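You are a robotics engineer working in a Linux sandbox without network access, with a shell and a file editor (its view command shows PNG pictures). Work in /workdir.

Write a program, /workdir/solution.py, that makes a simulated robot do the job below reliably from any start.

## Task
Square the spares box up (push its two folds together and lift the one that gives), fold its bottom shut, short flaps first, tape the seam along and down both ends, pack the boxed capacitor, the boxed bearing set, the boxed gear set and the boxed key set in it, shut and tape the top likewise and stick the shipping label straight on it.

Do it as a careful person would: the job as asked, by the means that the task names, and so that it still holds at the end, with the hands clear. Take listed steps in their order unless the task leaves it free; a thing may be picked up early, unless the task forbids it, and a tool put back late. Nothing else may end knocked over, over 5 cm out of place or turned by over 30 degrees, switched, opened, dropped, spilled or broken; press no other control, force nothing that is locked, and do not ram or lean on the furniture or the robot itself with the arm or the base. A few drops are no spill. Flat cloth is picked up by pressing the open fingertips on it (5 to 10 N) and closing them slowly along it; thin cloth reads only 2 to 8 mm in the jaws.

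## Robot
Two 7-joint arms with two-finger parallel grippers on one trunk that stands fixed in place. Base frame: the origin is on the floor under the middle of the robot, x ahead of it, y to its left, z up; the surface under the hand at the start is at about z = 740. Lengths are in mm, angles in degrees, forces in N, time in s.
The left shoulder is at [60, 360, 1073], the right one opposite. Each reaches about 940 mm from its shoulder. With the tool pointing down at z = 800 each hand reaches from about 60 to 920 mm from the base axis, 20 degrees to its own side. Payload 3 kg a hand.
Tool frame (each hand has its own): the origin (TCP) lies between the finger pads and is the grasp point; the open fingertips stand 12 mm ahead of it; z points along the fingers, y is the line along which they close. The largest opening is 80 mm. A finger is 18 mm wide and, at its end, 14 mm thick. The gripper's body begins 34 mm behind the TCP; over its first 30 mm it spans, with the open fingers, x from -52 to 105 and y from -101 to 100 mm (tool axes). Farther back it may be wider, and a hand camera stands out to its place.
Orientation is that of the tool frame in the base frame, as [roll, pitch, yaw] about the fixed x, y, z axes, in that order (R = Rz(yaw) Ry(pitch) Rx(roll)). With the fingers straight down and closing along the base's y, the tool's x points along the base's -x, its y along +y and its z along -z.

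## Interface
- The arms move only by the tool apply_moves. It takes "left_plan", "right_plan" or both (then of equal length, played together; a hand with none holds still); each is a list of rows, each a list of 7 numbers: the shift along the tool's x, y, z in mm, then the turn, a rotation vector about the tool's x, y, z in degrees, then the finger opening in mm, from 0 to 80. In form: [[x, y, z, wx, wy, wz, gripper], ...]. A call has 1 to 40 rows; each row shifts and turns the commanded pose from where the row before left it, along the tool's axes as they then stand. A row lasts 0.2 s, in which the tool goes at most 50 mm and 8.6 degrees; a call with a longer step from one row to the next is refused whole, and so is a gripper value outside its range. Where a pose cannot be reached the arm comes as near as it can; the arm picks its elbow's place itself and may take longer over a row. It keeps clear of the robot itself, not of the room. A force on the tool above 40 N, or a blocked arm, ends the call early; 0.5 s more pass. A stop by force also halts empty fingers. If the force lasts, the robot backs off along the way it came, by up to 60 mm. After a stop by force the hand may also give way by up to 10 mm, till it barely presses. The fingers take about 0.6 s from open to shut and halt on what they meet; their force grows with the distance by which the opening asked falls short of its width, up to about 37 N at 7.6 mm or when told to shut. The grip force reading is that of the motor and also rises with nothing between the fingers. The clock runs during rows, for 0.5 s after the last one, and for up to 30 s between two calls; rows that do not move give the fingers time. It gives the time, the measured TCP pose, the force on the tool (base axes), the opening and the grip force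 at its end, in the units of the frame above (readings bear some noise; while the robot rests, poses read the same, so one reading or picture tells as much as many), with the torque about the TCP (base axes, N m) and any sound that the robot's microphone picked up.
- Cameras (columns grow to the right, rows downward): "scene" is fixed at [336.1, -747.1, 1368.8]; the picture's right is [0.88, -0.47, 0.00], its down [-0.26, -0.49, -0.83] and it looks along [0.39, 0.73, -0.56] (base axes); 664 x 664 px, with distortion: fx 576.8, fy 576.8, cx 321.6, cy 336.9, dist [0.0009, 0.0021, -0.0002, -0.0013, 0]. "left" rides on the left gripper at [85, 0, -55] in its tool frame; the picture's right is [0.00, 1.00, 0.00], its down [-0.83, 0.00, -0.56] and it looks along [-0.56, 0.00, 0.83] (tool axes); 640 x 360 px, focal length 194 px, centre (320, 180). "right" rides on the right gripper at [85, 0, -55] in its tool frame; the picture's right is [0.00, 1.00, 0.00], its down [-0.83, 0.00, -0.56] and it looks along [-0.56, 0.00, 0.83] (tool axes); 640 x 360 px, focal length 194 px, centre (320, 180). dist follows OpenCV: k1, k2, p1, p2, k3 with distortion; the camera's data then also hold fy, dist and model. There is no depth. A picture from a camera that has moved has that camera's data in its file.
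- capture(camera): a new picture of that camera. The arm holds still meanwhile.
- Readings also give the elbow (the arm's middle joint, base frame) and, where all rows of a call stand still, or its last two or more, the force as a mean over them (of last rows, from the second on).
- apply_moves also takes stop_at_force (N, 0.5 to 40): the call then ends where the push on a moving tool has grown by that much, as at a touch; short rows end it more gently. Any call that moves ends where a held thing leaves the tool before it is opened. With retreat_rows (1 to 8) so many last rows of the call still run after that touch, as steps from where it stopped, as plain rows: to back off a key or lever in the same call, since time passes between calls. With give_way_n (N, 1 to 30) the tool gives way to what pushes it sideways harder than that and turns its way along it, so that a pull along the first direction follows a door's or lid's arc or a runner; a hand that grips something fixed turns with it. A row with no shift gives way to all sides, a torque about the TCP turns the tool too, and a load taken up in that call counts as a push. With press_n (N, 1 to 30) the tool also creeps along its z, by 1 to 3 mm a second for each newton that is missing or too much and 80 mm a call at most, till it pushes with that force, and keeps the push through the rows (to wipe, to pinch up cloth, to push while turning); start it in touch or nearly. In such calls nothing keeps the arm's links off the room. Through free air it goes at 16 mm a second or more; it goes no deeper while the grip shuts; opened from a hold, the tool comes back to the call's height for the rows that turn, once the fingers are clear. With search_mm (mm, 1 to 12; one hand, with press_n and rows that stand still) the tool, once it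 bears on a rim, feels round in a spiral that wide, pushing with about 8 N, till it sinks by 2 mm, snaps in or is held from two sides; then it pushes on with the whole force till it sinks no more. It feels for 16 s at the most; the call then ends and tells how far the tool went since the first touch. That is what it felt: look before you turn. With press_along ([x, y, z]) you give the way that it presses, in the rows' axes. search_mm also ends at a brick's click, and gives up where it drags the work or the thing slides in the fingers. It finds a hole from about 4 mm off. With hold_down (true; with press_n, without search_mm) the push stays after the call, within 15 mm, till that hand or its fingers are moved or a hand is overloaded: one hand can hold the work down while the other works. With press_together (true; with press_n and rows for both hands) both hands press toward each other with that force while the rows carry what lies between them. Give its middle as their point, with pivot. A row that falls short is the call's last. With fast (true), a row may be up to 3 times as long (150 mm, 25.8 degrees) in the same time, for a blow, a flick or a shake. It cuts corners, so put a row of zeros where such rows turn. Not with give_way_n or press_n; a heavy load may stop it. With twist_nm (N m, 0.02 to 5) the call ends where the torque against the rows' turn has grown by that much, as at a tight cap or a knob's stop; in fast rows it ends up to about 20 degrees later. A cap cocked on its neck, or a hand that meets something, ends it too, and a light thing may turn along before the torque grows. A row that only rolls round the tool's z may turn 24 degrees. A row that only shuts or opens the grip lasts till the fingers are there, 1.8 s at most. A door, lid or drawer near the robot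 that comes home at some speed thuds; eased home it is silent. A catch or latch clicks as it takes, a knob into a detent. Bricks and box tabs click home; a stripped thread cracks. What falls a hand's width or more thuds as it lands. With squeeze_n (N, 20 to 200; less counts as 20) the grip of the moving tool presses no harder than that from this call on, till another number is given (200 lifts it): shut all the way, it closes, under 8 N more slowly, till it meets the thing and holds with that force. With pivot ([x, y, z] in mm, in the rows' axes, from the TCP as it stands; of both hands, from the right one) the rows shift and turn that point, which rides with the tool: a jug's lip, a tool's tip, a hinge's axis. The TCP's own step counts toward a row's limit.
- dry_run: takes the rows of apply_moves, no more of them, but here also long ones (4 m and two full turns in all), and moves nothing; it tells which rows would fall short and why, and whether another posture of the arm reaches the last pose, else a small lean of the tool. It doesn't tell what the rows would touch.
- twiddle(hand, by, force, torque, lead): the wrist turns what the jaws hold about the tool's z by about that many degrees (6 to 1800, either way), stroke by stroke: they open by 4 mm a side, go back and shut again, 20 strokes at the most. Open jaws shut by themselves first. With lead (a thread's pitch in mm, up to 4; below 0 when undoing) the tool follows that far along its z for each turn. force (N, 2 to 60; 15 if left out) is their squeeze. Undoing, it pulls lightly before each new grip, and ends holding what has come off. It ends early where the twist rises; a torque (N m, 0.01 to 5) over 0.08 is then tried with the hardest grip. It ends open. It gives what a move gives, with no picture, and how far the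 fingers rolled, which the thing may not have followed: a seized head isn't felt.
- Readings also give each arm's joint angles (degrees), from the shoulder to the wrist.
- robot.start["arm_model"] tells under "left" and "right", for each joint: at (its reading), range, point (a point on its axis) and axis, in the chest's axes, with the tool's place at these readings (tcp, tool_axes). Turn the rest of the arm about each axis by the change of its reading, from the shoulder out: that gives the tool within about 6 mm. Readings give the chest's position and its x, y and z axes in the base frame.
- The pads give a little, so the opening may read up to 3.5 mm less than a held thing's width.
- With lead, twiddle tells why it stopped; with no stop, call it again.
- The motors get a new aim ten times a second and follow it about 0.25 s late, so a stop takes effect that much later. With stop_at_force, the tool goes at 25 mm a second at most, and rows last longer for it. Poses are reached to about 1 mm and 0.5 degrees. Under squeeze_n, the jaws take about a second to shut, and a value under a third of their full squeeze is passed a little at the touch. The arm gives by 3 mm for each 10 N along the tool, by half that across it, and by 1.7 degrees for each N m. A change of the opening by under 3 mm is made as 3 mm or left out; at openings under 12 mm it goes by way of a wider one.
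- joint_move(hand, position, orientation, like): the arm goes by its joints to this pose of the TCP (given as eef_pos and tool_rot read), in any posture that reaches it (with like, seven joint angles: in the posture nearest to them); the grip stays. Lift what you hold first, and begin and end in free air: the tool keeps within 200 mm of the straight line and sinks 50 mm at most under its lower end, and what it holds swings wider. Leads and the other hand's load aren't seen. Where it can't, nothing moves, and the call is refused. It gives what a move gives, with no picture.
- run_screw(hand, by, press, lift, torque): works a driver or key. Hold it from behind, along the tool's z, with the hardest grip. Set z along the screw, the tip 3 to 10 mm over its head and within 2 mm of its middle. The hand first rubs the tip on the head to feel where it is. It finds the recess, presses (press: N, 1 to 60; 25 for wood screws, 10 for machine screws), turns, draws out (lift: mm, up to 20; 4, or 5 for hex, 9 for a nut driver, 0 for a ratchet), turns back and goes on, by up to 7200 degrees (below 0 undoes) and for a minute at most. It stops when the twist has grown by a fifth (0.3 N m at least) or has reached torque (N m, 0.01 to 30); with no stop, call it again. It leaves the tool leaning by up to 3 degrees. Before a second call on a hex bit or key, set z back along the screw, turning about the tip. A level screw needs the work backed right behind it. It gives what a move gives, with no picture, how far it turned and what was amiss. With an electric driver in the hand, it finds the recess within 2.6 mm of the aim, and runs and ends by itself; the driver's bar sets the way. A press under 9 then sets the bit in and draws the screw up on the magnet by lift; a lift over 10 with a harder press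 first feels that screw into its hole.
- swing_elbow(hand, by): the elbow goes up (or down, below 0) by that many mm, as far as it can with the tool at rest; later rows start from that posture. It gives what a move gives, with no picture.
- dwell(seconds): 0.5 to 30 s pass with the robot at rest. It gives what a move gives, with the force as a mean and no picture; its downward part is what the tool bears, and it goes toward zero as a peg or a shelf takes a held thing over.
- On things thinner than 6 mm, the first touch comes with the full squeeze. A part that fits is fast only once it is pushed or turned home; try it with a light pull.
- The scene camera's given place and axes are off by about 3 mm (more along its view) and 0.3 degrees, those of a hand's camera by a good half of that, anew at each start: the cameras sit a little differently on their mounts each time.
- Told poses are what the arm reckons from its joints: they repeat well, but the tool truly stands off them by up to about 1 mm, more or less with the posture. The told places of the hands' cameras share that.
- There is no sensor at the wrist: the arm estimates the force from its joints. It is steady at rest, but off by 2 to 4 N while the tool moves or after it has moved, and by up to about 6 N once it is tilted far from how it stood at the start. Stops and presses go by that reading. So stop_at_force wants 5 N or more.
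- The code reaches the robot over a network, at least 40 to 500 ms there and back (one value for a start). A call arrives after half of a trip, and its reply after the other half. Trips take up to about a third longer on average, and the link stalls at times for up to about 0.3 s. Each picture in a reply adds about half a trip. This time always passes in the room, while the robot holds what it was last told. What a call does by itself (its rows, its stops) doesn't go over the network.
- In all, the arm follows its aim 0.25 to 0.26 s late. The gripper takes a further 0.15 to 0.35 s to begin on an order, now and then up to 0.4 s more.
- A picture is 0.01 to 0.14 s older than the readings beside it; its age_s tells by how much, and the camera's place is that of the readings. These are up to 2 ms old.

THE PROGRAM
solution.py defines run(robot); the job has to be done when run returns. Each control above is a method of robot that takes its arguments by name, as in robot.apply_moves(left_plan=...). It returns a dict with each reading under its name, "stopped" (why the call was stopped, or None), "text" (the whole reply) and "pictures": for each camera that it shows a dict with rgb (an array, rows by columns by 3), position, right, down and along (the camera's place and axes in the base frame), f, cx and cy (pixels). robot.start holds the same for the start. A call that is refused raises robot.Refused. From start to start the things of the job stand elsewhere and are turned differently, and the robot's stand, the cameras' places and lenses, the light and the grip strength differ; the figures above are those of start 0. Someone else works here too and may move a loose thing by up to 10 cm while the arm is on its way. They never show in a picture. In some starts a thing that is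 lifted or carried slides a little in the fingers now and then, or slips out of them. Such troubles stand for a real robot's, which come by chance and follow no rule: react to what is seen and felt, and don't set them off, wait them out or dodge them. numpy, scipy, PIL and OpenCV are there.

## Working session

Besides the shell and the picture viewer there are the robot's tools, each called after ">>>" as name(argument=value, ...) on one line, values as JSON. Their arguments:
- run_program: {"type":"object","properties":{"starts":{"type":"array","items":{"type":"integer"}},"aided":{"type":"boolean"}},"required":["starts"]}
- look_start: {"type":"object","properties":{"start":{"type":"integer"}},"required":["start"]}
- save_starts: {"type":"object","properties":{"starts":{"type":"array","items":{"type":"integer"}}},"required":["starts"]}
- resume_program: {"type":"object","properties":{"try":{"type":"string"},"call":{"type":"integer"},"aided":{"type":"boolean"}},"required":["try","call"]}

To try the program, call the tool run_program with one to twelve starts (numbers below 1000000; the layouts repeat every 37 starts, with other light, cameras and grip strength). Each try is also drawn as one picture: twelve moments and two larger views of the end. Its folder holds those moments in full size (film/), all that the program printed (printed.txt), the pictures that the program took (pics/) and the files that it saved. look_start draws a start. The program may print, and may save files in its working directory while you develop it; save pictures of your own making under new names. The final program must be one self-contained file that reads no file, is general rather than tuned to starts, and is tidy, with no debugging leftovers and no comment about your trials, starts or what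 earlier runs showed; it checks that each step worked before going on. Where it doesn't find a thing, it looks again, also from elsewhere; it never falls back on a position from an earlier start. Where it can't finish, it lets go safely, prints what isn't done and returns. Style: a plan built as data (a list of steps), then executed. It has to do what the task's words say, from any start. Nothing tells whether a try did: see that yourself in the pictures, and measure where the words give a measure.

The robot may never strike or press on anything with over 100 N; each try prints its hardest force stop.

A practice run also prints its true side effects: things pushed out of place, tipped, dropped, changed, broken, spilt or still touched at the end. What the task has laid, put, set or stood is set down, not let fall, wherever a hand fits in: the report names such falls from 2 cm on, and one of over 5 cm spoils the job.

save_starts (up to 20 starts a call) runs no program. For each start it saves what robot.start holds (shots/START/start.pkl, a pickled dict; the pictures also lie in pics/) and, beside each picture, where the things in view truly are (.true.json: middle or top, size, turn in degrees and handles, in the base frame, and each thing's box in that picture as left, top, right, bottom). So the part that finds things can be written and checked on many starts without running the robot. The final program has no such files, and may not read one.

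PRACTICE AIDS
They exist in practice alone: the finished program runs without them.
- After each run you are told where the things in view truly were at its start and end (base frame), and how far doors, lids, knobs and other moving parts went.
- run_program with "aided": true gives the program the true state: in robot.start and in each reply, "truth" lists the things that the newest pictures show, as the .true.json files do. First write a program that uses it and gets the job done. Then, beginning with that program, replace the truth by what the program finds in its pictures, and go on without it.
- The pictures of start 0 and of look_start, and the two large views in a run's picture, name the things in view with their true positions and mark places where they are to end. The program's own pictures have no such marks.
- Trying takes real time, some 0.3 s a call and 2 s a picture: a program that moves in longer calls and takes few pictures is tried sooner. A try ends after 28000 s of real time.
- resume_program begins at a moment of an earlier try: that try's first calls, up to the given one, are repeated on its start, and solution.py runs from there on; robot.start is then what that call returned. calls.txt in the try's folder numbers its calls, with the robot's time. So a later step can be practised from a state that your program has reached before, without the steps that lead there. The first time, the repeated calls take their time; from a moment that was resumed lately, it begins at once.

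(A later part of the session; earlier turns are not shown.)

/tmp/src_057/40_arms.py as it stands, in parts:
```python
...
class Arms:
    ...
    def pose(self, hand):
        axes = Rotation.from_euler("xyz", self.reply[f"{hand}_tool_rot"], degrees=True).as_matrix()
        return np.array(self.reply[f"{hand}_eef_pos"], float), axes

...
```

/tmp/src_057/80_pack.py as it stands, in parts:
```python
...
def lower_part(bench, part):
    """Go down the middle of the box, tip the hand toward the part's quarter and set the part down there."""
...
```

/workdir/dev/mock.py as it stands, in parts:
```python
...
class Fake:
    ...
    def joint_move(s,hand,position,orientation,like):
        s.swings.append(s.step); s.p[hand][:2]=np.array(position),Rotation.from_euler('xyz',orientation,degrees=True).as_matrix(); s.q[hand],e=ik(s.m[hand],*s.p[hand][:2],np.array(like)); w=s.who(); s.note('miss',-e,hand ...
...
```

```bash
cd /workdir && cat dev/log.sh dev/tl.sh dev/show.py && for s in 4 31 15 18 5 14 21 13; do echo "--- $s"; grep -n "STOP\|REFUSED\|heard\|thud" runs/057_start$s/log.txt | cut -c1-260 | head -14; done
```

```text
#!/bin/bash
# log.sh run [from] [to] [f]: calls from..to of a run's log
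d=$(ls -d /workdir/runs/$1* | tail -1)
awk -v a=${2:-0} -v b=${3:-9999} -v f=${4:-0} '/^[0-9]+ t/{n=$1} (n>=a&&n<=b){ if($1=="fit"&&f==0) next; print}' $d/log.txt | sed -E 's/apply_moves //; s/<attempt:[0-9]+//; s/<run:[0-9]+//; s/ +/ /g; s/\[ /[/g; s/\. / /g' | cut -c1-200
#!/bin/bash
# compact taping log: tl.sh run from to
/workdir/dev/log.sh $1 $2 $3 | sed -E 's/<tape_seam:[0-9]+//; s/roll:[0-9]+<//; s/:[0-9]+//g; s/\| l \[[^]]*\] (F\[[^]]*\]) w[0-9.]+/L\1/; s/ t[0-9.]+//' | cut -c1-130 | awk '/>>/{printf " %s",substr($0,1,60); next}{printf "\n%s",$0}'; echo
import sys,glob; sys.path.insert(0,'/workdir/dev')
from geo import *
# usage: show.py run cams idx cols scale
d=sorted(glob.glob('/workdir/runs/'+(sys.argv[1] if sys.argv[1]!='-' else '')+'*'))[-1]+'/'
f=sorted([p for p in glob.glob(d+'pics/*.png') if p.split('_')[-1][0] in sys.argv[2]],key=lambda p:int(p.split('/')[-1].split('_')[0]))
f=eval('f['+sys.argv[3]+']') if ':' in sys.argv[3] else [f[int(i)] for i in sys.argv[3].split(',')]
print([p.split('/')[-1][:-4] for p in f]); sheet(f,int(sys.argv[4]),scale=float(sys.argv[5]))
--- 4
167:      >> heard: rip
171:      >> heard: rip
175:      >> heard: rip
180:      >> heard: rip
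182:      >> heard: rip
184:      >> heard: rip
189:      >> heard: rip
191:      >> heard: rip
193:      >> heard: rip
196:      >> heard: rip
199:      >> heard: rip
201:      >> heard: rip
204:      >> heard: rip
206:      >> heard: rip
--- 31
153:      >> heard: rip
156:      >> heard: rip
160:      >> heard: rip
163:      >> heard: rip
167:      >> heard: rip
170:      >> heard: rip
175:      >> heard: rip
177:      >> heard: rip
180:      >> heard: rip
182:      >> heard: rip
185:      >> heard: rip
188:      >> heard: rip
190:      >> heard: rip
192:      >> heard: rip
--- 15
165:      >> heard: rip
167:      >> heard: rip
171:      >> heard: rip
176:      >> heard: rip
178:      >> heard: rip
180:      >> heard: rip
185:      >> heard: rip
187:      >> heard: rip
189:      >> heard: rip
191:      >> heard: rip
193:      >> heard: rip
196:      >> heard: rip
198:      >> heard: rip
200:      >> heard: rip
--- 18
166:      >> heard: rip
169:      >> heard: rip
174:      >> heard: rip
177:      >> heard: rip
181:      >> heard: rip
183:      >> heard: rip
188:      >> heard: rip
190:      >> heard: rip
192:      >> heard: rip
194:      >> heard: rip
196:      >> heard: rip
199:      >> heard: rip
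201:      >> heard: rip
203:      >> heard: rip
--- 5
150:97 t239.7 apply_moves far_end:1365<tape_seam:1407<outcome:1639 | l [458.3  34.4 935.2] F[0.9 0.2 8. ] w59.4 | r [ 509.9 -375.2  959.5] F[-1.2 -0.8 -0.1] w0.0 STOP stopped in row 5 (right hand): the held thing left the tool; the commanded pose is now the me
151:      >> heard: thud
--- 14
27:17 t31.8 apply_moves open_box:1057<outcome:1639<attempt:1650 | l [582.7  41.9 753. ] F[-1.7 -0.3  2. ] w0.0 | r [ 582.8 -368.3  753.2] F[-1.2  0.4  1.5] w0.0 STOP stopped in row 5 (right hand): the force on the tool changed by as much as was asked; the comm
177:      >> heard: rip
180:      >> heard: rip
183:      >> heard: rip
188:      >> heard: rip
190:      >> heard: rip
192:      >> heard: rip
197:      >> heard: rip
199:      >> heard: rip
201:      >> heard: rip
203:      >> heard: rip
205:      >> heard: rip
208:      >> heard: rip
211:      >> heard: rip
--- 21
220:161 t352.4 apply_moves put_back:815<put_gun_back:1296<tape_seam:1410 | l [ 635.9  134.3 1049.2] F[ 0.  -1.  -0.7] w70.2 | r [ 647.4 -527.2  767.4] F[-0.6 -0.5 -1.2] w22.0 STOP stopped in row 9 (right hand): the force on the tool changed by as much as was a
267:181 t389.1 apply_moves shut_flaps:1362<tape_seam:1407<outcome:1639 | l [579.2  44.6 954.9] F[-0.7  0.4  2. ] w60.1 | r [ 649.3 -531.6  918. ] F[ 1.2 -0.8 -5.6] w22.0 STOP stopped in row 4 (left hand): the force on the tool passed its limit at 44 N (the rea
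277:190 t411.1 apply_moves put_back:815<get_clear:1633<outcome:1644 | l [ 762.6  185.7 1078.5] F[ 0.6 -0.5 -2. ] w69.8 | r [ 649.4 -531.3  768.2] F[-0.2 -1.9 -2.4] w22.0 STOP stopped in row 9 (right hand): the force on the tool changed by as much as was asked;
307:209 t447.6 apply_moves shut_flaps:1362<tape_seam:1407<outcome:1639 | l [579.9  42.4 955.2] F[-2.1  0.9  2.5] w60.1 | r [ 648.3 -534.2  918.7] F[-0.3 -0.3 -4.2] w22.0 STOP stopped in row 5 (left hand): the force on the tool passed its limit at 42 N (the rea
317:218 t468.5 apply_moves put_back:815<get_clear:1633<outcome:1644 | l [ 760.9  186.9 1076.8] F[ 0.7 -0.4 -0.4] w69.8 | r [ 645.7 -530.4  769.1] F[-2.3 -0.8 -4.4] w22.0 STOP stopped in row 9 (right hand): the force on the tool changed by as much as was asked;
--- 13
199:146 t344.2 apply_moves put_back:815<put_gun_back:1296<tape_seam:1410 | l [ 698.    47.3 1049.6] F[-1.1  0.6  0.4] w70.0 | r [ 498.7 -508.3  769.5] F[ 0.7 -0.4 -1.5] w22.0 STOP stopped in row 9 (right hand): the force on the tool changed by as much as was a
278:214 t491.9 apply_moves put_back:815<put_gun_back:1296<tape_seam:1410 | l [ 721.2   53.  1048.7] F[-1.4 -1.   1.7] w70.0 | r [ 498.6 -509.   770.7] F[ 1.6  0.7 -1.6] w22.0 STOP stopped in row 9 (right hand): the force on the tool changed by as much as was a
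360:285 t643.5 apply_moves put_back:815<put_gun_back:1296<tape_seam:1410 | l [ 690.    40.9 1049.6] F[-0.9 -1.3 -0.5] w70.0 | r [ 500.1 -509.   770.8] F[ 0.9 -0.9 -2. ] w22.0 STOP stopped in row 9 (right hand): the force on the tool changed by as much as was a
```

View /workdir/runs/057_start18/film.png

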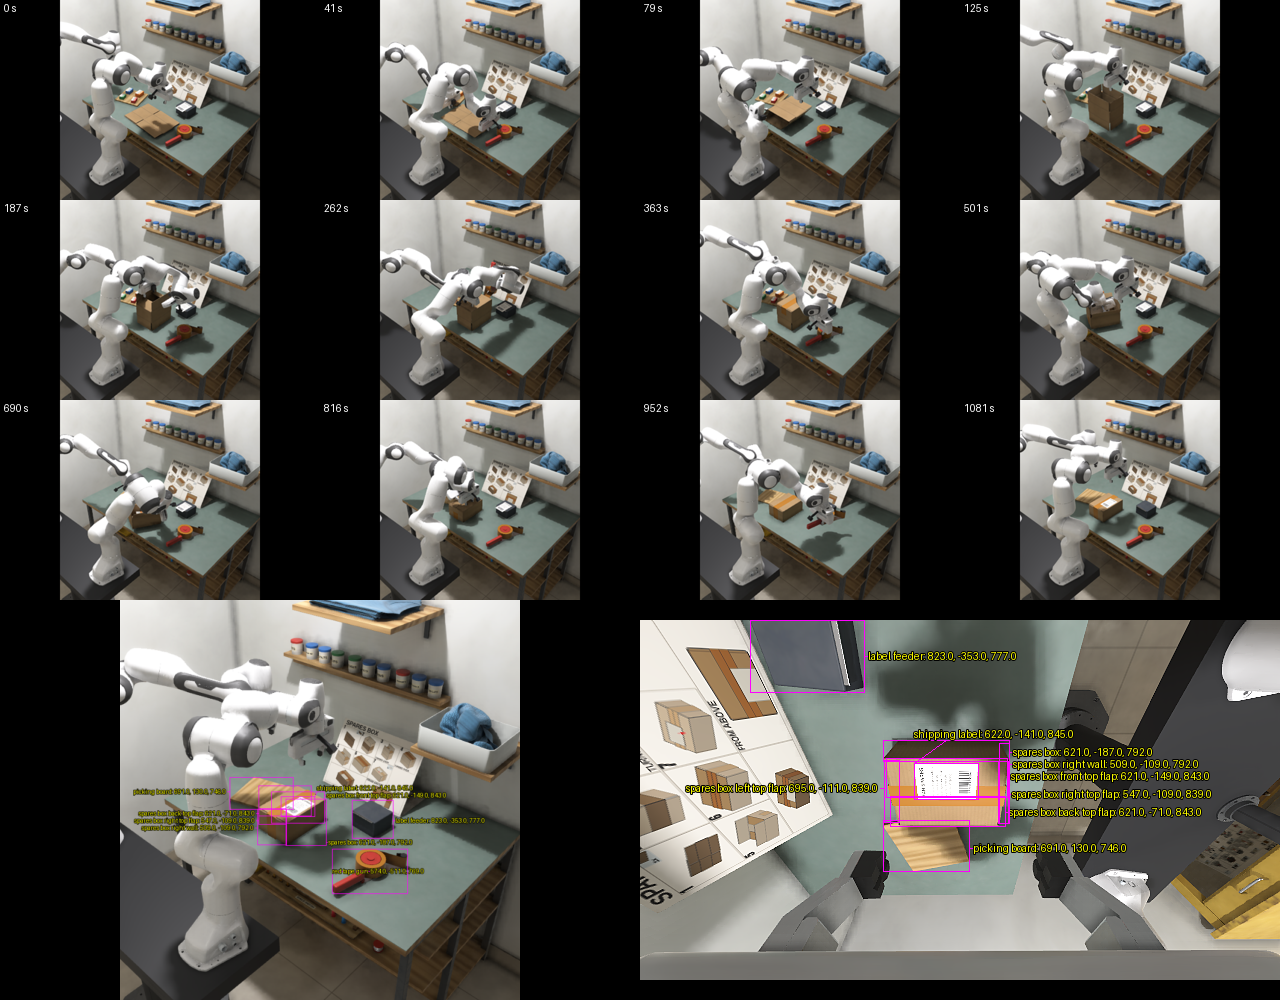

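```bash
cd /workdir && cat > dev/ev.sh <<'E'
#!/bin/bash
# ev.sh run: notable events
for d in /workdir/runs/$1*; do echo "--- $(basename $d)"; grep -v "heard: rip$" $d/log.txt | grep "STOP\|REFUSED\|heard\|^==" | grep -v "put_back.*as much as\|lower_part.*as much as" | sed -E 's/apply_moves //; s/ +/ /g; s/\[ /[/g; s/; the commanded pose.*//; s/\| l .* STOP stopped/STOP/' | awk '/^==/{h=$0; next}{if(h){print h; h=""}; print}' | cut -c1-170; done
E
chmod +x dev/ev.sh; dev/ev.sh 057
```

```text
--- 057_start13
--- 057_start14
== 1 push the box open
17 t31.8 open_box:1057<outcome:1639<attempt:1650 STOP in row 5 (right hand): the force on the tool changed by as much as was asked
== 8 tape the bottom
 >> heard: snap
== 21 tape the top
 >> heard: snap
== 24 stick the label on
REFUSED joint_move it found no way there; nothing moved
REFUSED joint_move it found no way there; nothing moved
REFUSED joint_move it found no way there; nothing moved
REFUSED joint_move it found no way there; nothing moved
REFUSED joint_move it found no way there; nothing moved
REFUSED joint_move it found no way there; nothing moved
--- 057_start15
== 8 tape the bottom
 >> heard: snap
== 12 pack the capacitor
202 t508.2 joint_move swing:683<travel:715<lower_part:1476 STOP (left hand): the held thing left the tool
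 >> heard: thud
214 t538.2 take:799<take_part:1462<pack:1489 STOP in row 7 (left hand): the arm was blocked (forearm on something outside)
== 14 pack the gear set
278 t700.4 take:799<take_part:1462<pack:1489 STOP in row 7 (left hand): the force on the tool changed by as much as was asked
== 21 tape the top
 >> heard: snap
--- 057_start18
== 8 tape the bottom
 >> heard: snap
== 21 tape the top
 >> heard: snap
== 23 peel the label off
418 t1001.6 take_label:1522<outcome:1639<attempt:1650 STOP in row 11 (right hand): the held thing left the tool
--- 057_start21
== 8 tape the bottom
181 t389.1 shut_flaps:1362<tape_seam:1407<outcome:1639 STOP in row 4 (left hand): the force on the tool passed its limit at 44 N (the readings are from after the stop)
209 t447.6 shut_flaps:1362<tape_seam:1407<outcome:1639 STOP in row 5 (left hand): the force on the tool passed its limit at 42 N (the readings are from after the stop)
--- 057_start31
== 8 tape the bottom
 >> heard: snap
== 21 tape the top
 >> heard: snap
== 24 stick the label on
REFUSED joint_move it found no way there; nothing moved
REFUSED joint_move it found no way there; nothing moved
REFUSED joint_move it found no way there; nothing moved
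REFUSED joint_move it found no way there; nothing moved
REFUSED joint_move it found no way there; nothing moved
REFUSED joint_move it found no way there; nothing moved
REFUSED joint_move it found no way there; nothing moved
REFUSED joint_move it found no way there; nothing moved
REFUSED joint_move it found no way there; nothing moved
REFUSED joint_move it found no way there; nothing moved
REFUSED joint_move it found no way there; nothing moved
REFUSED joint_move it found no way there; nothing moved
--- 057_start4
== 8 tape the bottom
 >> heard: snap
== 15 pack the key set
279 t665.9 joint_move swing:683<travel:715<lower_part:1476 STOP (left hand): the held thing left the tool
 >> heard: thud
315 t735.7 take:799<take_part:1462<pack:1489 STOP in row 3 (left hand): the force on the tool passed its limit at 48 N (the readings are from after the stop)
--- 057_start5
== 8 tape the bottom
97 t239.7 far_end:1365<tape_seam:1407<outcome:1639 STOP in row 5 (right hand): the held thing left the tool
 >> heard: thud
```

View /workdir/runs/057_start5/film.png

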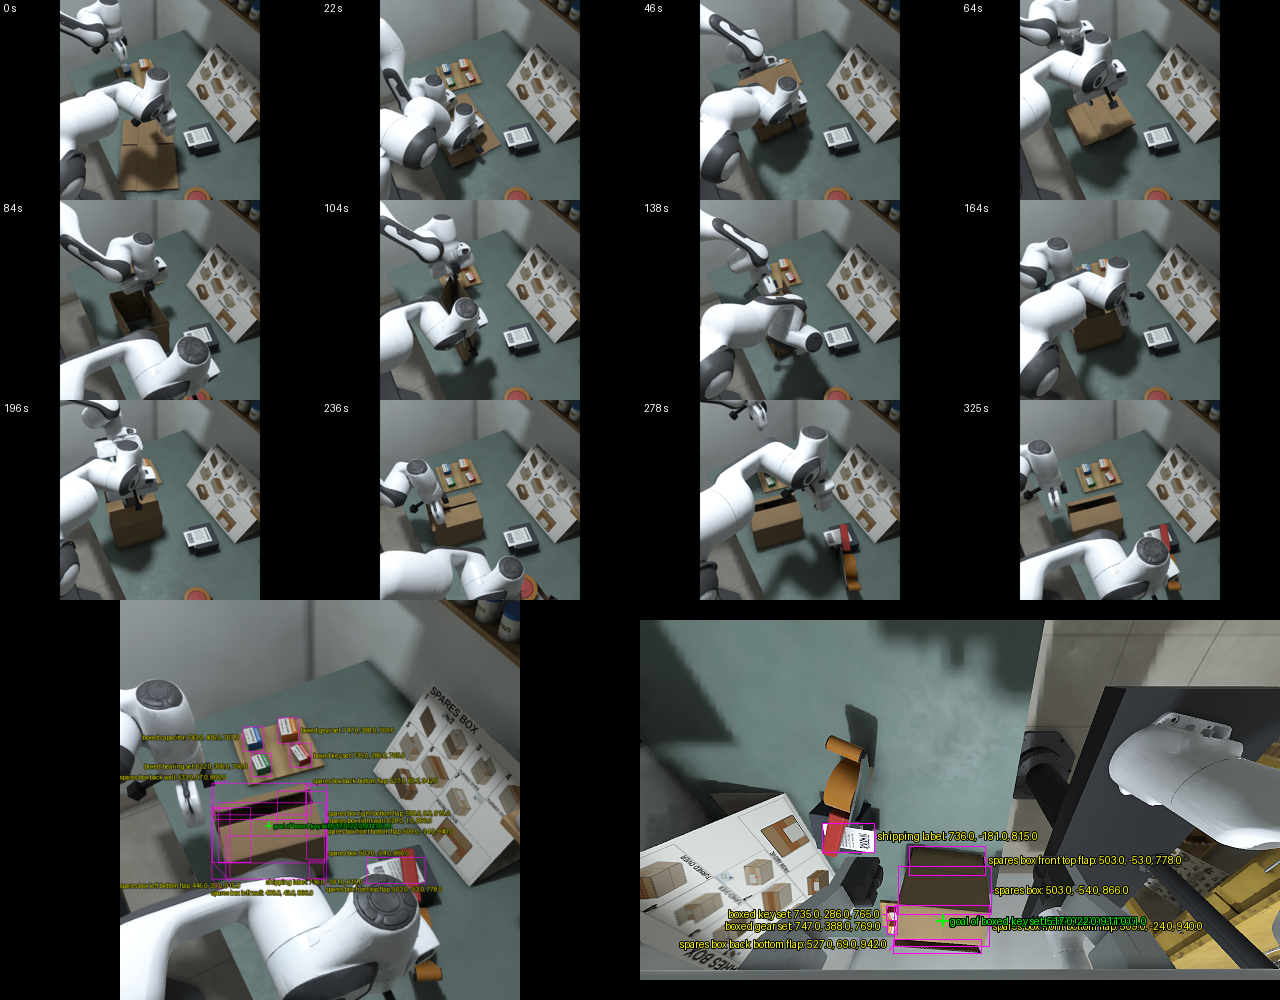

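```bash
cd /workdir && grep -l "held thing left" runs/*/log.txt runs/*/printed.txt 2>/dev/null | cut -d/ -f2 | uniq | tr '\n' ' '; echo; grep "held thing left" runs/*/log.txt | grep STOP | sed -E 's/apply_moves //; s/ +/ /g; s/\[ /[/g; s/: the held.*//; s/runs.//; s/.log.txt//' | cut -c1-230; ls runs | sed 's/.*_start//' | sort -n | uniq -c | tr '\n' ' '; echo; for s in 4 31 15 18 14; do echo $s; grep -c "joint_move.*lower_part" runs/057_start$s/log.txt; done
```

```text
056_start4 057_start15 057_start18 057_start4 057_start5 017_start4 018_start4 056_start4 057_start15 057_start18 057_start4 057_start5 
056_start4:150 t369.5 far_end:1248<tape_seam:1290<succeeds:1515 | l [488.4 -33.5 932.5] F[-0.1 -0.4 2.4] w59.8 | r [761.8 -32.7 1059.9] F[-4. 1.3 -0.8] w0.0 STOP stopped in row 37 (right hand)
057_start15:202 t508.2 joint_move swing:683<travel:715<lower_part:1476 | l [615.7 204.5 1060.2] F[-0.9 0.9 -0.9] w26.1 | r [469.9 -439.9 1099.8] F[0.5 -0.1 -0.2] w80.0 STOP stopped (left hand)
057_start18:418 t1001.6 take_label:1522<outcome:1639<attempt:1650 | l [470.1 340. 1099.8] F[1.4 0. 0.5] w79.9 | r [750.9 -347.4 832.6] F[0.3 -2.7 -3.2] w0.3 STOP stopped in row 11 (right hand)
057_start4:279 t665.9 joint_move swing:683<travel:715<lower_part:1476 | l [620.9 231.8 1061.3] F[0.6 -1.7 1.7] w23.4 | r [468.7 -442.6 1099.9] F[0.4 -1.4 -1. ] w80.1 STOP stopped (left hand)
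057_start5:97 t239.7 far_end:1365<tape_seam:1407<outcome:1639 | l [458.3 34.4 935.2] F[0.9 0.2 8. ] w59.4 | r [509.9 -375.2 959.5] F[-1.2 -0.8 -0.1] w0.0 STOP stopped in row 5 (right hand)
     39 4       3 5      12 8       1 10       3 13       1 14       2 15       1 16       2 17       2 18       1 21       2 28       2 31       2 35 
4
2
31
3
15
2
18
3
14
0
```

View /workdir/runs/057_start13/film.png

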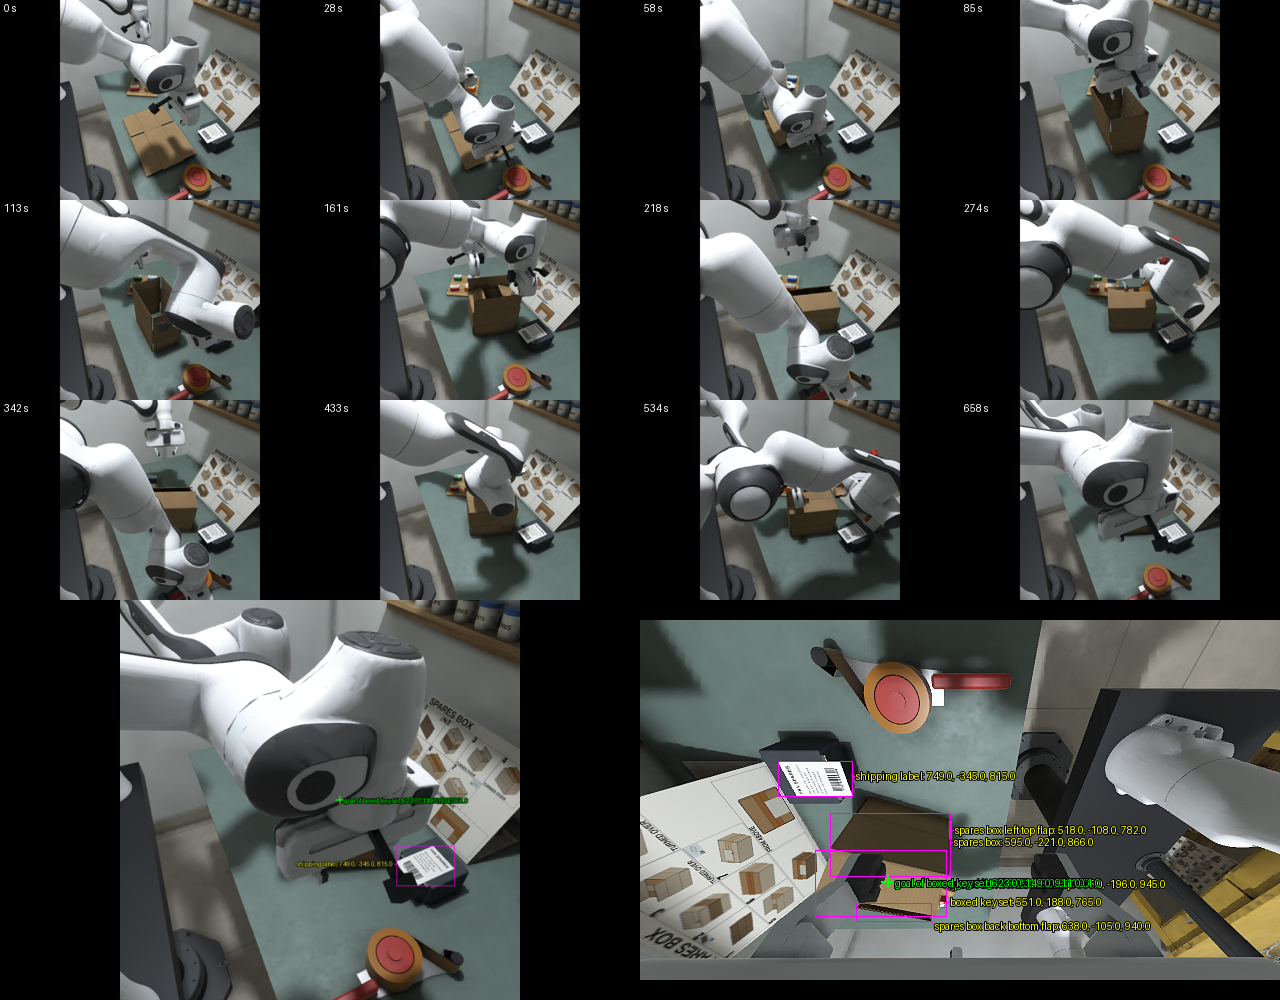

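```bash
cd /workdir && cat runs/057_start13/steps.txt | tail -4; dev/tl.sh 057_start13 92 146
```

```text
5@58 turn the box l t164 e[ 0.5 3.2 -1.5] [92 70 1 2]/90.6 [69 68 0 0]
6@68 fold the first t188 e[ 0.9 3.4 -1.3] [93 85 42 4]/91.0 [85 87 43 1]
7@78 fold the secon t211 e[ 0.9 1.8 -1.1] [92 85 48 50]/90.6 [87 88 52 46]
8@87 tape the botto t658 e[ 1.3 3.7 -1.7] [92 90 42 53]/90.4 [88 87 44 53]

92 grip<take<take_gun LF[-3.7 -0.5 1.1] | r [500 -508.2 767.2] F[2.7 -0.2 0.9] w22.0
93 take_gun<outcome LF[-2.3 0 -0.6] | r [499.4 -508.9 917.3] F[2.5 -0.7 -5.3] w22.0
94 cross<travel<shut_flaps LF[-0.4 -0.8 1.4] | r [499.6 -508.4 917.6] F[3.3 -0.7 -4.7] w22.0
95 shut_flaps<outcome LF[-1.2 -1.3 8.8] | r [499.7 -508.1 917.9] F[2.8 -0.3 -4.2] w22.0
96 shut_flaps<outcome LF[-0.9 -1.6 10.1] | r [499.6 -508.1 918 ] F[2.8 -0.3 -4.1] w22.0
97 far_end<outcome LF[-0.2 -1.7 9.8] | r [835.1 -210.2 1060.5] F[4.6 3.8 -6.6] w22.0
98 hover<far_end LF[-0.5 -1.2 10.2] | r [828.3 -208.4 1044.1] F[4.3 3.7 -8.1] w22.0
99 lay<far_end LF[-0.5 -1.3 10.1] | r [819.3 -205.4 1043.7] F[5 3.3 -8.4] w22.0
100 lay<far_end LF[-0.6 -1.3 10.2] | r [815.9 -204.6 1043.8] F[6.9 3.2 -6.4] w22.0
101 lay<far_end LF[-0.8 -1.2 10.2] | r [813.5 -203.7 1044.8] F[9.3 1.6 -7.1] w22.1
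102 lay<far_end LF[-0.8 -1.3 10.2] | r [813.2 -203.9 1056.5] F[7.8 1.8 -9.3] w22.1
103 lay<far_end LF[-0.8 -1.1 10.3] | r [812.1 -203.5 1057.2] F[8.1 1.5 -9.2] w22.1
104 lay<far_end LF[-1.1 -1.1 10.2] | r [811 -203.2 1068.7] F[9.4 2.1 -10.2] w22.2
105 lay<far_end LF[-1.2 -1.1 10.3] | r [811.1 -203 1081.5] F[7.7 2.6 -8.3] w22.2
106 lay<far_end LF[-1.2 -1.2 10.3] | r [810.3 -202.9 1081.5] F[8.7 2.8 -7 ] w22.3
107 hover<far_end LF[-0.7 -1.2 10 ] | r [796.1 -197.9 1108.8] F[5 1.9 -8 ] w22.0
108 lay<seam LF[-0.7 -1.2 10 ] | r [795.7 -197.7 1101.9] F[3.8 3.1 -6.4] w22.0
109 lay<seam LF[-0.7 -1.3 10.1] | r [795.7 -197.8 1099.4] F[3.9 2.9 -6.3] w22.0
110 lay<seam LF[-0.2 -1.6 9.1] | r [795.4 -197.7 1097.6] F[3.6 3 -4 ] w22.0
111 lay<seam LF[0 -1.6 8.6] | r [795.4 -197.9 1097.2] F[4.3 2.6 -0.7] w22.0
112 lay<seam LF[0.2 -1.7 8.3] | r [773.5 -191 1096.5] F[6.5 1.7 -0.4] w22.0
113 lay<seam LF[0 -1.6 8.3] | r [749.7 -183.4 1096.3] F[6.5 3.1 0.1] w22.0
114 seam<outcome LF[0.7 2.3 0.5] | r [749.7 -184.1 1097.5] F[4.4 1.3 1.4] w22.3
115 seam<outcome LF[-4.3 0.8 11.7] | r [749.4 -184.3 1097.4] F[4.8 1.7 0.4] w22.3
116 lay<seam LF[-3.3 1.6 12.3] | r [723.4 -175.8 1102 ] F[6.3 1.8 -1.3] w22.3
117 lay<seam LF[-3.1 1.4 12.1] | r [682.6 -163.8 1107.6] F[6.6 0.4 1.5] w22.1
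118 lay<seam LF[-3.2 1.4 12.3] | r [640.9 -150 1109 ] F[6.4 3.7 -1.3] w22.0
119 lay<seam LF[-3.2 1.2 12.2] | r [599.6 -136.9 1106.7] F[5.7 1.2 -0.7] w22.0
120 lay<seam LF[-0.4 -0.2 12 ] | r [558.3 -124.2 1101.5] F[6 1.1 -3.4] w22.0
121 lay<seam LF[-0.3 -0.4 11.8] | r [558 -124.2 1101.4] F[5.4 1.2 -0.5] w22.0
122 lay<seam LF[-0.2 -0.5 11.9] | r [518.1 -112.2 1092.6] F[6.4 2.1 -2.2] w22.0
123 lay<seam LF[-0.3 -0.6 12 ] | r [479.7 -99.9 1080.7] F[4.7 3.8 -3.3] w22.0
124 lay<seam LF[-0.2 -0.9 11.9] | r [479.6 -99.9 1080.6] F[4.5 3.8 -2.9] w22.0
125 lay<seam LF[-0.2 -1 11.9] | r [442.3 -89.1 1064.7] F[5.6 3.2 -1.6] w22.0
126 lay<seam LF[-0.5 -0.6 11.9] | r [417 -80.9 1057.9] F[6.7 3.5 -4.3] w22.1
127 lay<seam LF[-0.1 -0.8 11.8] | r [416.4 -80.9 1056.7] F[6 3.5 -2 ] w22.1
128 near_end LF[-0.6 -0.6 11.9] | r [386.8 -71.3 1063.3] F[6.2 1.5 -7.9] w22.0
129 hover<near_end LF[-0.7 -0.5 11.9] | r [386.5 -71.7 1037.8] F[5.2 2.4 -6.8] w22.0
130 lay<near_end LF[-0.5 -0.4 11.8] | r [397.5 -74.7 1037.8] F[2 4.4 -7.9] w22.4
131 lay<near_end LF[-0.4 -0.3 11.9] | r [398.6 -75.6 1037.8] F[2.7 4.2 -7.1] w22.6
132 lay<near_end LF[-0.5 -0.3 11.9] | r [401.3 -75.8 1036.8] F[2.7 3.5 -6.7] w22.9
133 lay<near_end LF[-0.4 -0.5 11.8] | r [403.5 -76.6 1037.5] F[0.7 4.3 -6.2] w23.3
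134 lay<near_end LF[-0.5 -0.5 11.8] | r [404.2 -76.3 1026.8] F[2.1 4.3 -6.4] w23.4
135 lay<near_end LF[-0.5 -0.5 11.8] | r [406.1 -76.9 1026.7] F[1.7 3.3 -5.7] w23.6
136 lay<near_end LF[-0.4 -0.2 11.7] | r [406.5 -78.1 1016.5] F[1.6 5 -6.7] w23.8
137 lay<near_end LF[-0.4 -0.5 12 ] | r [408.3 -78.4 1005.1] F[2.4 4.1 -5.7] w24.0
138 lay<near_end LF[1.8 -1.4 12.4] | r [409.7 -78.3 1004.6] F[-1.6 4.1 -6.2] w24.1
139 cut LF[1.5 -1.2 12.4] | r [390.4 -72.7 1005.4] F[5.1 1.8 -8.6] w24.1
140 cut LF[-0.9 0.1 12.6] | r [399.4 -75.4 1091.1] F[4.8 3.5 -8.2] w24.0
141 withdraw<outcome LF[-0.7 0.3 12.7] | r [399.3 -76 1162 ] F[4.9 1.8 -9.6] w24.0
142 withdraw<outcome LF[-0.4 -2 -1.6] | r [399.8 -76.1 1161.5] F[4.6 2.2 -9.6] w23.9
143 withdraw<outcome LF[-0.3 -1.9 0.2] | r [606.5 -453.7 1057.8] F[3.9 3.7 -8.2] w23.9
144 put_back<put_gun_back LF[-1.7 -0.7 -2.3] | r [499.6 -507.7 917.3] F[3 -0.7 -2.9] w22.0
145 put_back<put_gun_back LF[-1.4 -0.8 0.3] | r [498.8 -508 789.2] F[1.9 0.9 -0.7] w22.0
146 put_back<put_gun_back LF[-1.1 0.6 0.4] | r [498.7 -508.3 769.5] F[0.7 -0.4 -1.5] w22.0 STOP stopped in row 9 (right hand): the  >> stopped in row 9 (right hand): the force on the tool cha
```

```bash
cd /workdir && cat runs/057_start21/steps.txt | tail -8; dev/tl.sh 057_start21 106 166
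```

```text
1@3 push the box o t69 
2@35 stand it botto t90 e[ 1.1 -1.9 -0.1] [75 1 0 -1]/74.9 [0 0 0 0]
3@45 square it t110 e[ 1.3 -1.8 0.3] [90 -1 0 0]/90.6 [-1 -2 0 0]
4@55 fold the short t146 e[ 1.4 -2.9 -0.5] [89 56 0 0]/89.5 [69 68 0 0]
5@66 turn the box l t165 e[ 1.3 -2.6 -0.3] [91 56 1 1]/90.5 [68 68 0 0]
6@76 fold the first t186 e[ 1.2 -1.5 -0.7] [90 85 42 2]/90.1 [86 86 42 1]
7@86 fold the secon t230 e[ 0.7 -1.4 -0.3] [90 76 41 50]/89.7 [86 86 41 30]
8@106 tape the botto t486 e[ 5.9 2.3 -0.4] [88 90 82 48]/87.6 [85 89 3 51]

106 capture look<peer<views_of right
== 8 tape the bottom
107 cross<travel<peer LF[-0.8 -0.9 0 ] | r [671.7 -541.2 898 ] F[-1.3 -1 -1.5] w79.6
108 capture look<peer<see right
109 take_gun<outcome LF[-0.3 0.1 -0.2] | r [647.4 -526.7 822.2] F[-0.9 -1.2 0.1] w55.8
110 take<take_gun LF[-0.3 0 -0.3] | r [647.2 -526.6 767.2] F[0.6 -0.2 0.4] w55.8
111 grip<take<take_gun LF[-0.3 0.2 -0.2] | r [647.1 -526.7 767.4] F[1.3 -0.1 0.4] w22.0
112 take_gun<outcome LF[0.2 0.4 -0.1] | r [646.7 -527.2 917.5] F[1.1 -0.3 -4.4] w22.0
113 cross<travel<shut_flaps LF[-1.3 1.4 0.6] | r [646.8 -527.1 917.4] F[-0.8 -1.7 -4.4] w22.0
114 shut_flaps<outcome LF[-0.2 -0.2 5.2] | r [646.7 -527 917.4] F[-0.8 -1.5 -4.4] w22.0
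115 shut_flaps<outcome LF[-2 -0.6 19.1] | r [646.4 -527 917.7] F[-0.9 -1.5 -4.3] w22.0
116 far_end<outcome LF[-1.4 -0.7 18.2] | r [838.8 -76.3 1059.6] F[1.5 1.5 -4.9] w22.0
117 hover<far_end LF[-1.2 -1.4 17.7] | r [831.6 -76.2 1043.1] F[2.1 1.3 -4 ] w22.0
118 lay<far_end LF[-1.2 -1 18 ] | r [821.5 -76.4 1043.4] F[2.1 0.9 -6.5] w22.0
119 lay<far_end LF[-1.4 -0.9 18 ] | r [818.4 -76.4 1043.7] F[2.9 0.8 -5.6] w22.0
120 lay<far_end LF[-1.6 -1.1 18 ] | r [814.7 -75.9 1043.7] F[8 0.8 -5.9] w22.0
121 lay<far_end LF[-1.5 -0.8 18.1] | r [815.2 -75.6 1055.8] F[4.4 0.5 -7.4] w22.0
122 lay<far_end LF[-1.7 -0.9 18 ] | r [813.1 -76.6 1056.3] F[6.3 1.2 -6.1] w22.0
123 lay<far_end LF[-1.6 -0.9 18.1] | r [811.3 -76.6 1068.4] F[6.2 1 -7.9] w22.3
124 lay<far_end LF[-1.7 -0.9 18 ] | r [810.6 -76.5 1068.3] F[7 0.7 -7.6] w22.3
125 lay<far_end LF[-1.8 -0.8 18.1] | r [810.3 -76 1080.7] F[6.9 0.7 -6.5] w22.3
126 hover<far_end LF[-2.9 -1.6 18.2] | r [796.1 -75.5 1107.5] F[5.3 3.9 -9.6] w22.3
127 lay<seam LF[-1 -0.8 16.8] | r [796.6 -76 1104.2] F[6.6 1.9 -1.3] w22.3
128 lay<seam LF[-0.7 -0.8 16.6] | r [774.9 -74.9 1109 ] F[12.4 2.4 8 ] w24.1
129 lay<seam LF[-0.9 -0.8 16.7] | r [750.6 -75.3 1110.9] F[10.2 1 5.6] w27.4
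130 seam<outcome LF[0.2 3 9.8] | r [747.6 -74.4 1104.5] F[0.7 -1 -3.3] w22.0
131 seam<outcome LF[0.9 0 24.8] | r [747.7 -74.4 1104.5] F[1.6 -0.2 -3.5] w22.0
132 lay<seam LF[0.8 -0.9 24.7] | r [722.3 -73.7 1112.4] F[2.4 3.4 -5.7] w22.0
133 lay<seam LF[0.8 -1 24.6] | r [722.8 -73.7 1111.5] F[1.5 2.7 -5.2] w22.0
134 lay<seam LF[0.7 -0.9 24.6] | r [722.3 -73.6 1110.3] F[1.8 2.4 -4.5] w22.0
135 lay<seam LF[0.7 -0.9 24.6] | r [722.3 -73.6 1110.3] F[1.9 2.4 -4.6] w22.0
136 lay<seam LF[0.9 -1 24.5] | r [722.5 -74.3 1109.2] F[0.9 2.7 -4.2] w22.0
137 lay<seam LF[1 -1 24.5] | r [722.5 -74.3 1109.2] F[0.9 2.7 -4.4] w22.0
138 lay<seam LF[0.8 -0.8 24.7] | r [722 -74 1107.9] F[0.3 2.5 -3.8] w22.0
139 lay<seam LF[0.4 -1.5 24.6] | r [679.1 -72.8 1111.4] F[3.3 2.6 -7 ] w22.0
140 lay<seam LF[0.4 -1.7 24.3] | r [679.6 -72.9 1110.4] F[2.1 2.3 -4.2] w22.0
141 lay<seam LF[-3.3 -1.3 24.6] | r [635.8 -71.3 1112.2] F[5.1 4 -2.8] w22.0
142 lay<seam LF[-7.7 0.5 24.4] | r [593.4 -70.3 1111.7] F[7.7 2.5 0.5] w22.3
143 lay<seam LF[-7 0.4 22.7] | r [550.2 -69.6 1107 ] F[6.4 3 3.2] w22.7
144 lay<seam LF[-10.7 3.9 23.2] | r [508.6 -68.9 1101.7] F[7.7 2.4 4.9] w23.0
145 lay<seam LF[-12.5 4.8 23.2] | r [468.4 -68.4 1092.9] F[7.1 3.7 3.4] w23.0
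146 lay<seam LF[-11 5.3 24.5] | r [429.9 -67 1080.8] F[7.6 2.5 2 ] w24.1
147 lay<seam LF[-6.1 1.6 24.6] | r [401.5 -65.9 1074.4] F[2.4 1.5 0.1] w24.1
148 near_end LF[0.4 -0.5 21.2] | r [369.9 -65.2 1081.6] F[-0.7 0.8 -6.6] w22.3
149 hover<near_end LF[-0.6 0.2 21.7] | r [370.6 -66 1056 ] F[2.1 2.6 -3 ] w22.3
150 lay<near_end LF[5.8 -0.4 21.1] | r [380.8 -65.7 1055.6] F[-4.9 1.7 -4.8] w23.0
151 lay<near_end LF[5.5 -0.8 21 ] | r [379.2 -65.6 1045.1] F[-4.3 0.9 -5 ] w23.0
152 lay<near_end LF[5.3 -0.9 20.9] | r [377.9 -65.9 1034.8] F[-3.3 0.2 -5.2] w23.0
153 lay<near_end LF[5.2 -0.9 21 ] | r [377.3 -65.1 1024 ] F[-3.9 1.5 -4.3] w23.0
154 cut LF[3.6 -0.5 21.3] | r [359.5 -66.4 1023.8] F[1.7 2.9 -5.3] w23.0
155 cut LF[3.6 0.1 21.1] | r [383.6 -65.8 1090.1] F[2.7 2.2 -6.1] w23.0
156 withdraw<outcome LF[2.5 0.5 21.5] | r [384.4 -66.4 1160 ] F[1.3 1.2 -5.2] w23.0
157 withdraw<outcome LF[-0.9 0.2 1.7] | r [384.9 -66.5 1159.7] F[1 1 -4.8] w23.0
158 withdraw<outcome LF[0.9 -1.4 -0.3] | r [686 -373.6 1058.6] F[-0.7 1 -6.6] w23.0
159 put_back<put_gun_back LF[-0.2 -0.4 -3.2] | r [647.5 -526.1 916.4] F[-0.9 0.9 -4.7] w22.7
160 put_back<put_gun_back LF[-0.7 -1.3 -2.1] | r [647.6 -526.3 788.2] F[-1.2 0.3 -1.4] w22.0
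161 put_back<put_gun_back LF[0 -1 -0.7] | r [647.4 -527.2 767.4] F[-0.6 -0.5 -1.2] w22.0 STOP stopped in row 9 (right hand): the f  >> stopped in row 9 (right hand): the force on the tool cha
162 grip<release<put_back LF[0.1 -1.1 -0.5] | r [646.6 -526.4 767.6] F[-0.2 -0.3 -0.8] w51.8
163 put_back<put_gun_back LF[0.3 -0.1 -0.6] | r [646.7 -525.3 838 ] F[-0.3 0.5 -1.3] w51.8
164 cross<travel<peer LF[-1.1 -0.8 0.3] | r [604.5 -195.1 1107.4] F[0.6 -0.8 -1.8] w79.9
165 capture look<peer<views_of left
166 capture look<peer<views_of right
```

```bash
cd /workdir; ls runs/057_start13/film
```

```text
00_0s.png
01_28s.png
02_58s.png
03_85s.png
04_113s.png
05_161s.png
06_218s.png
07_274s.png
08_342s.png
09_433s.png
10_534s.png
11_658s.png
```

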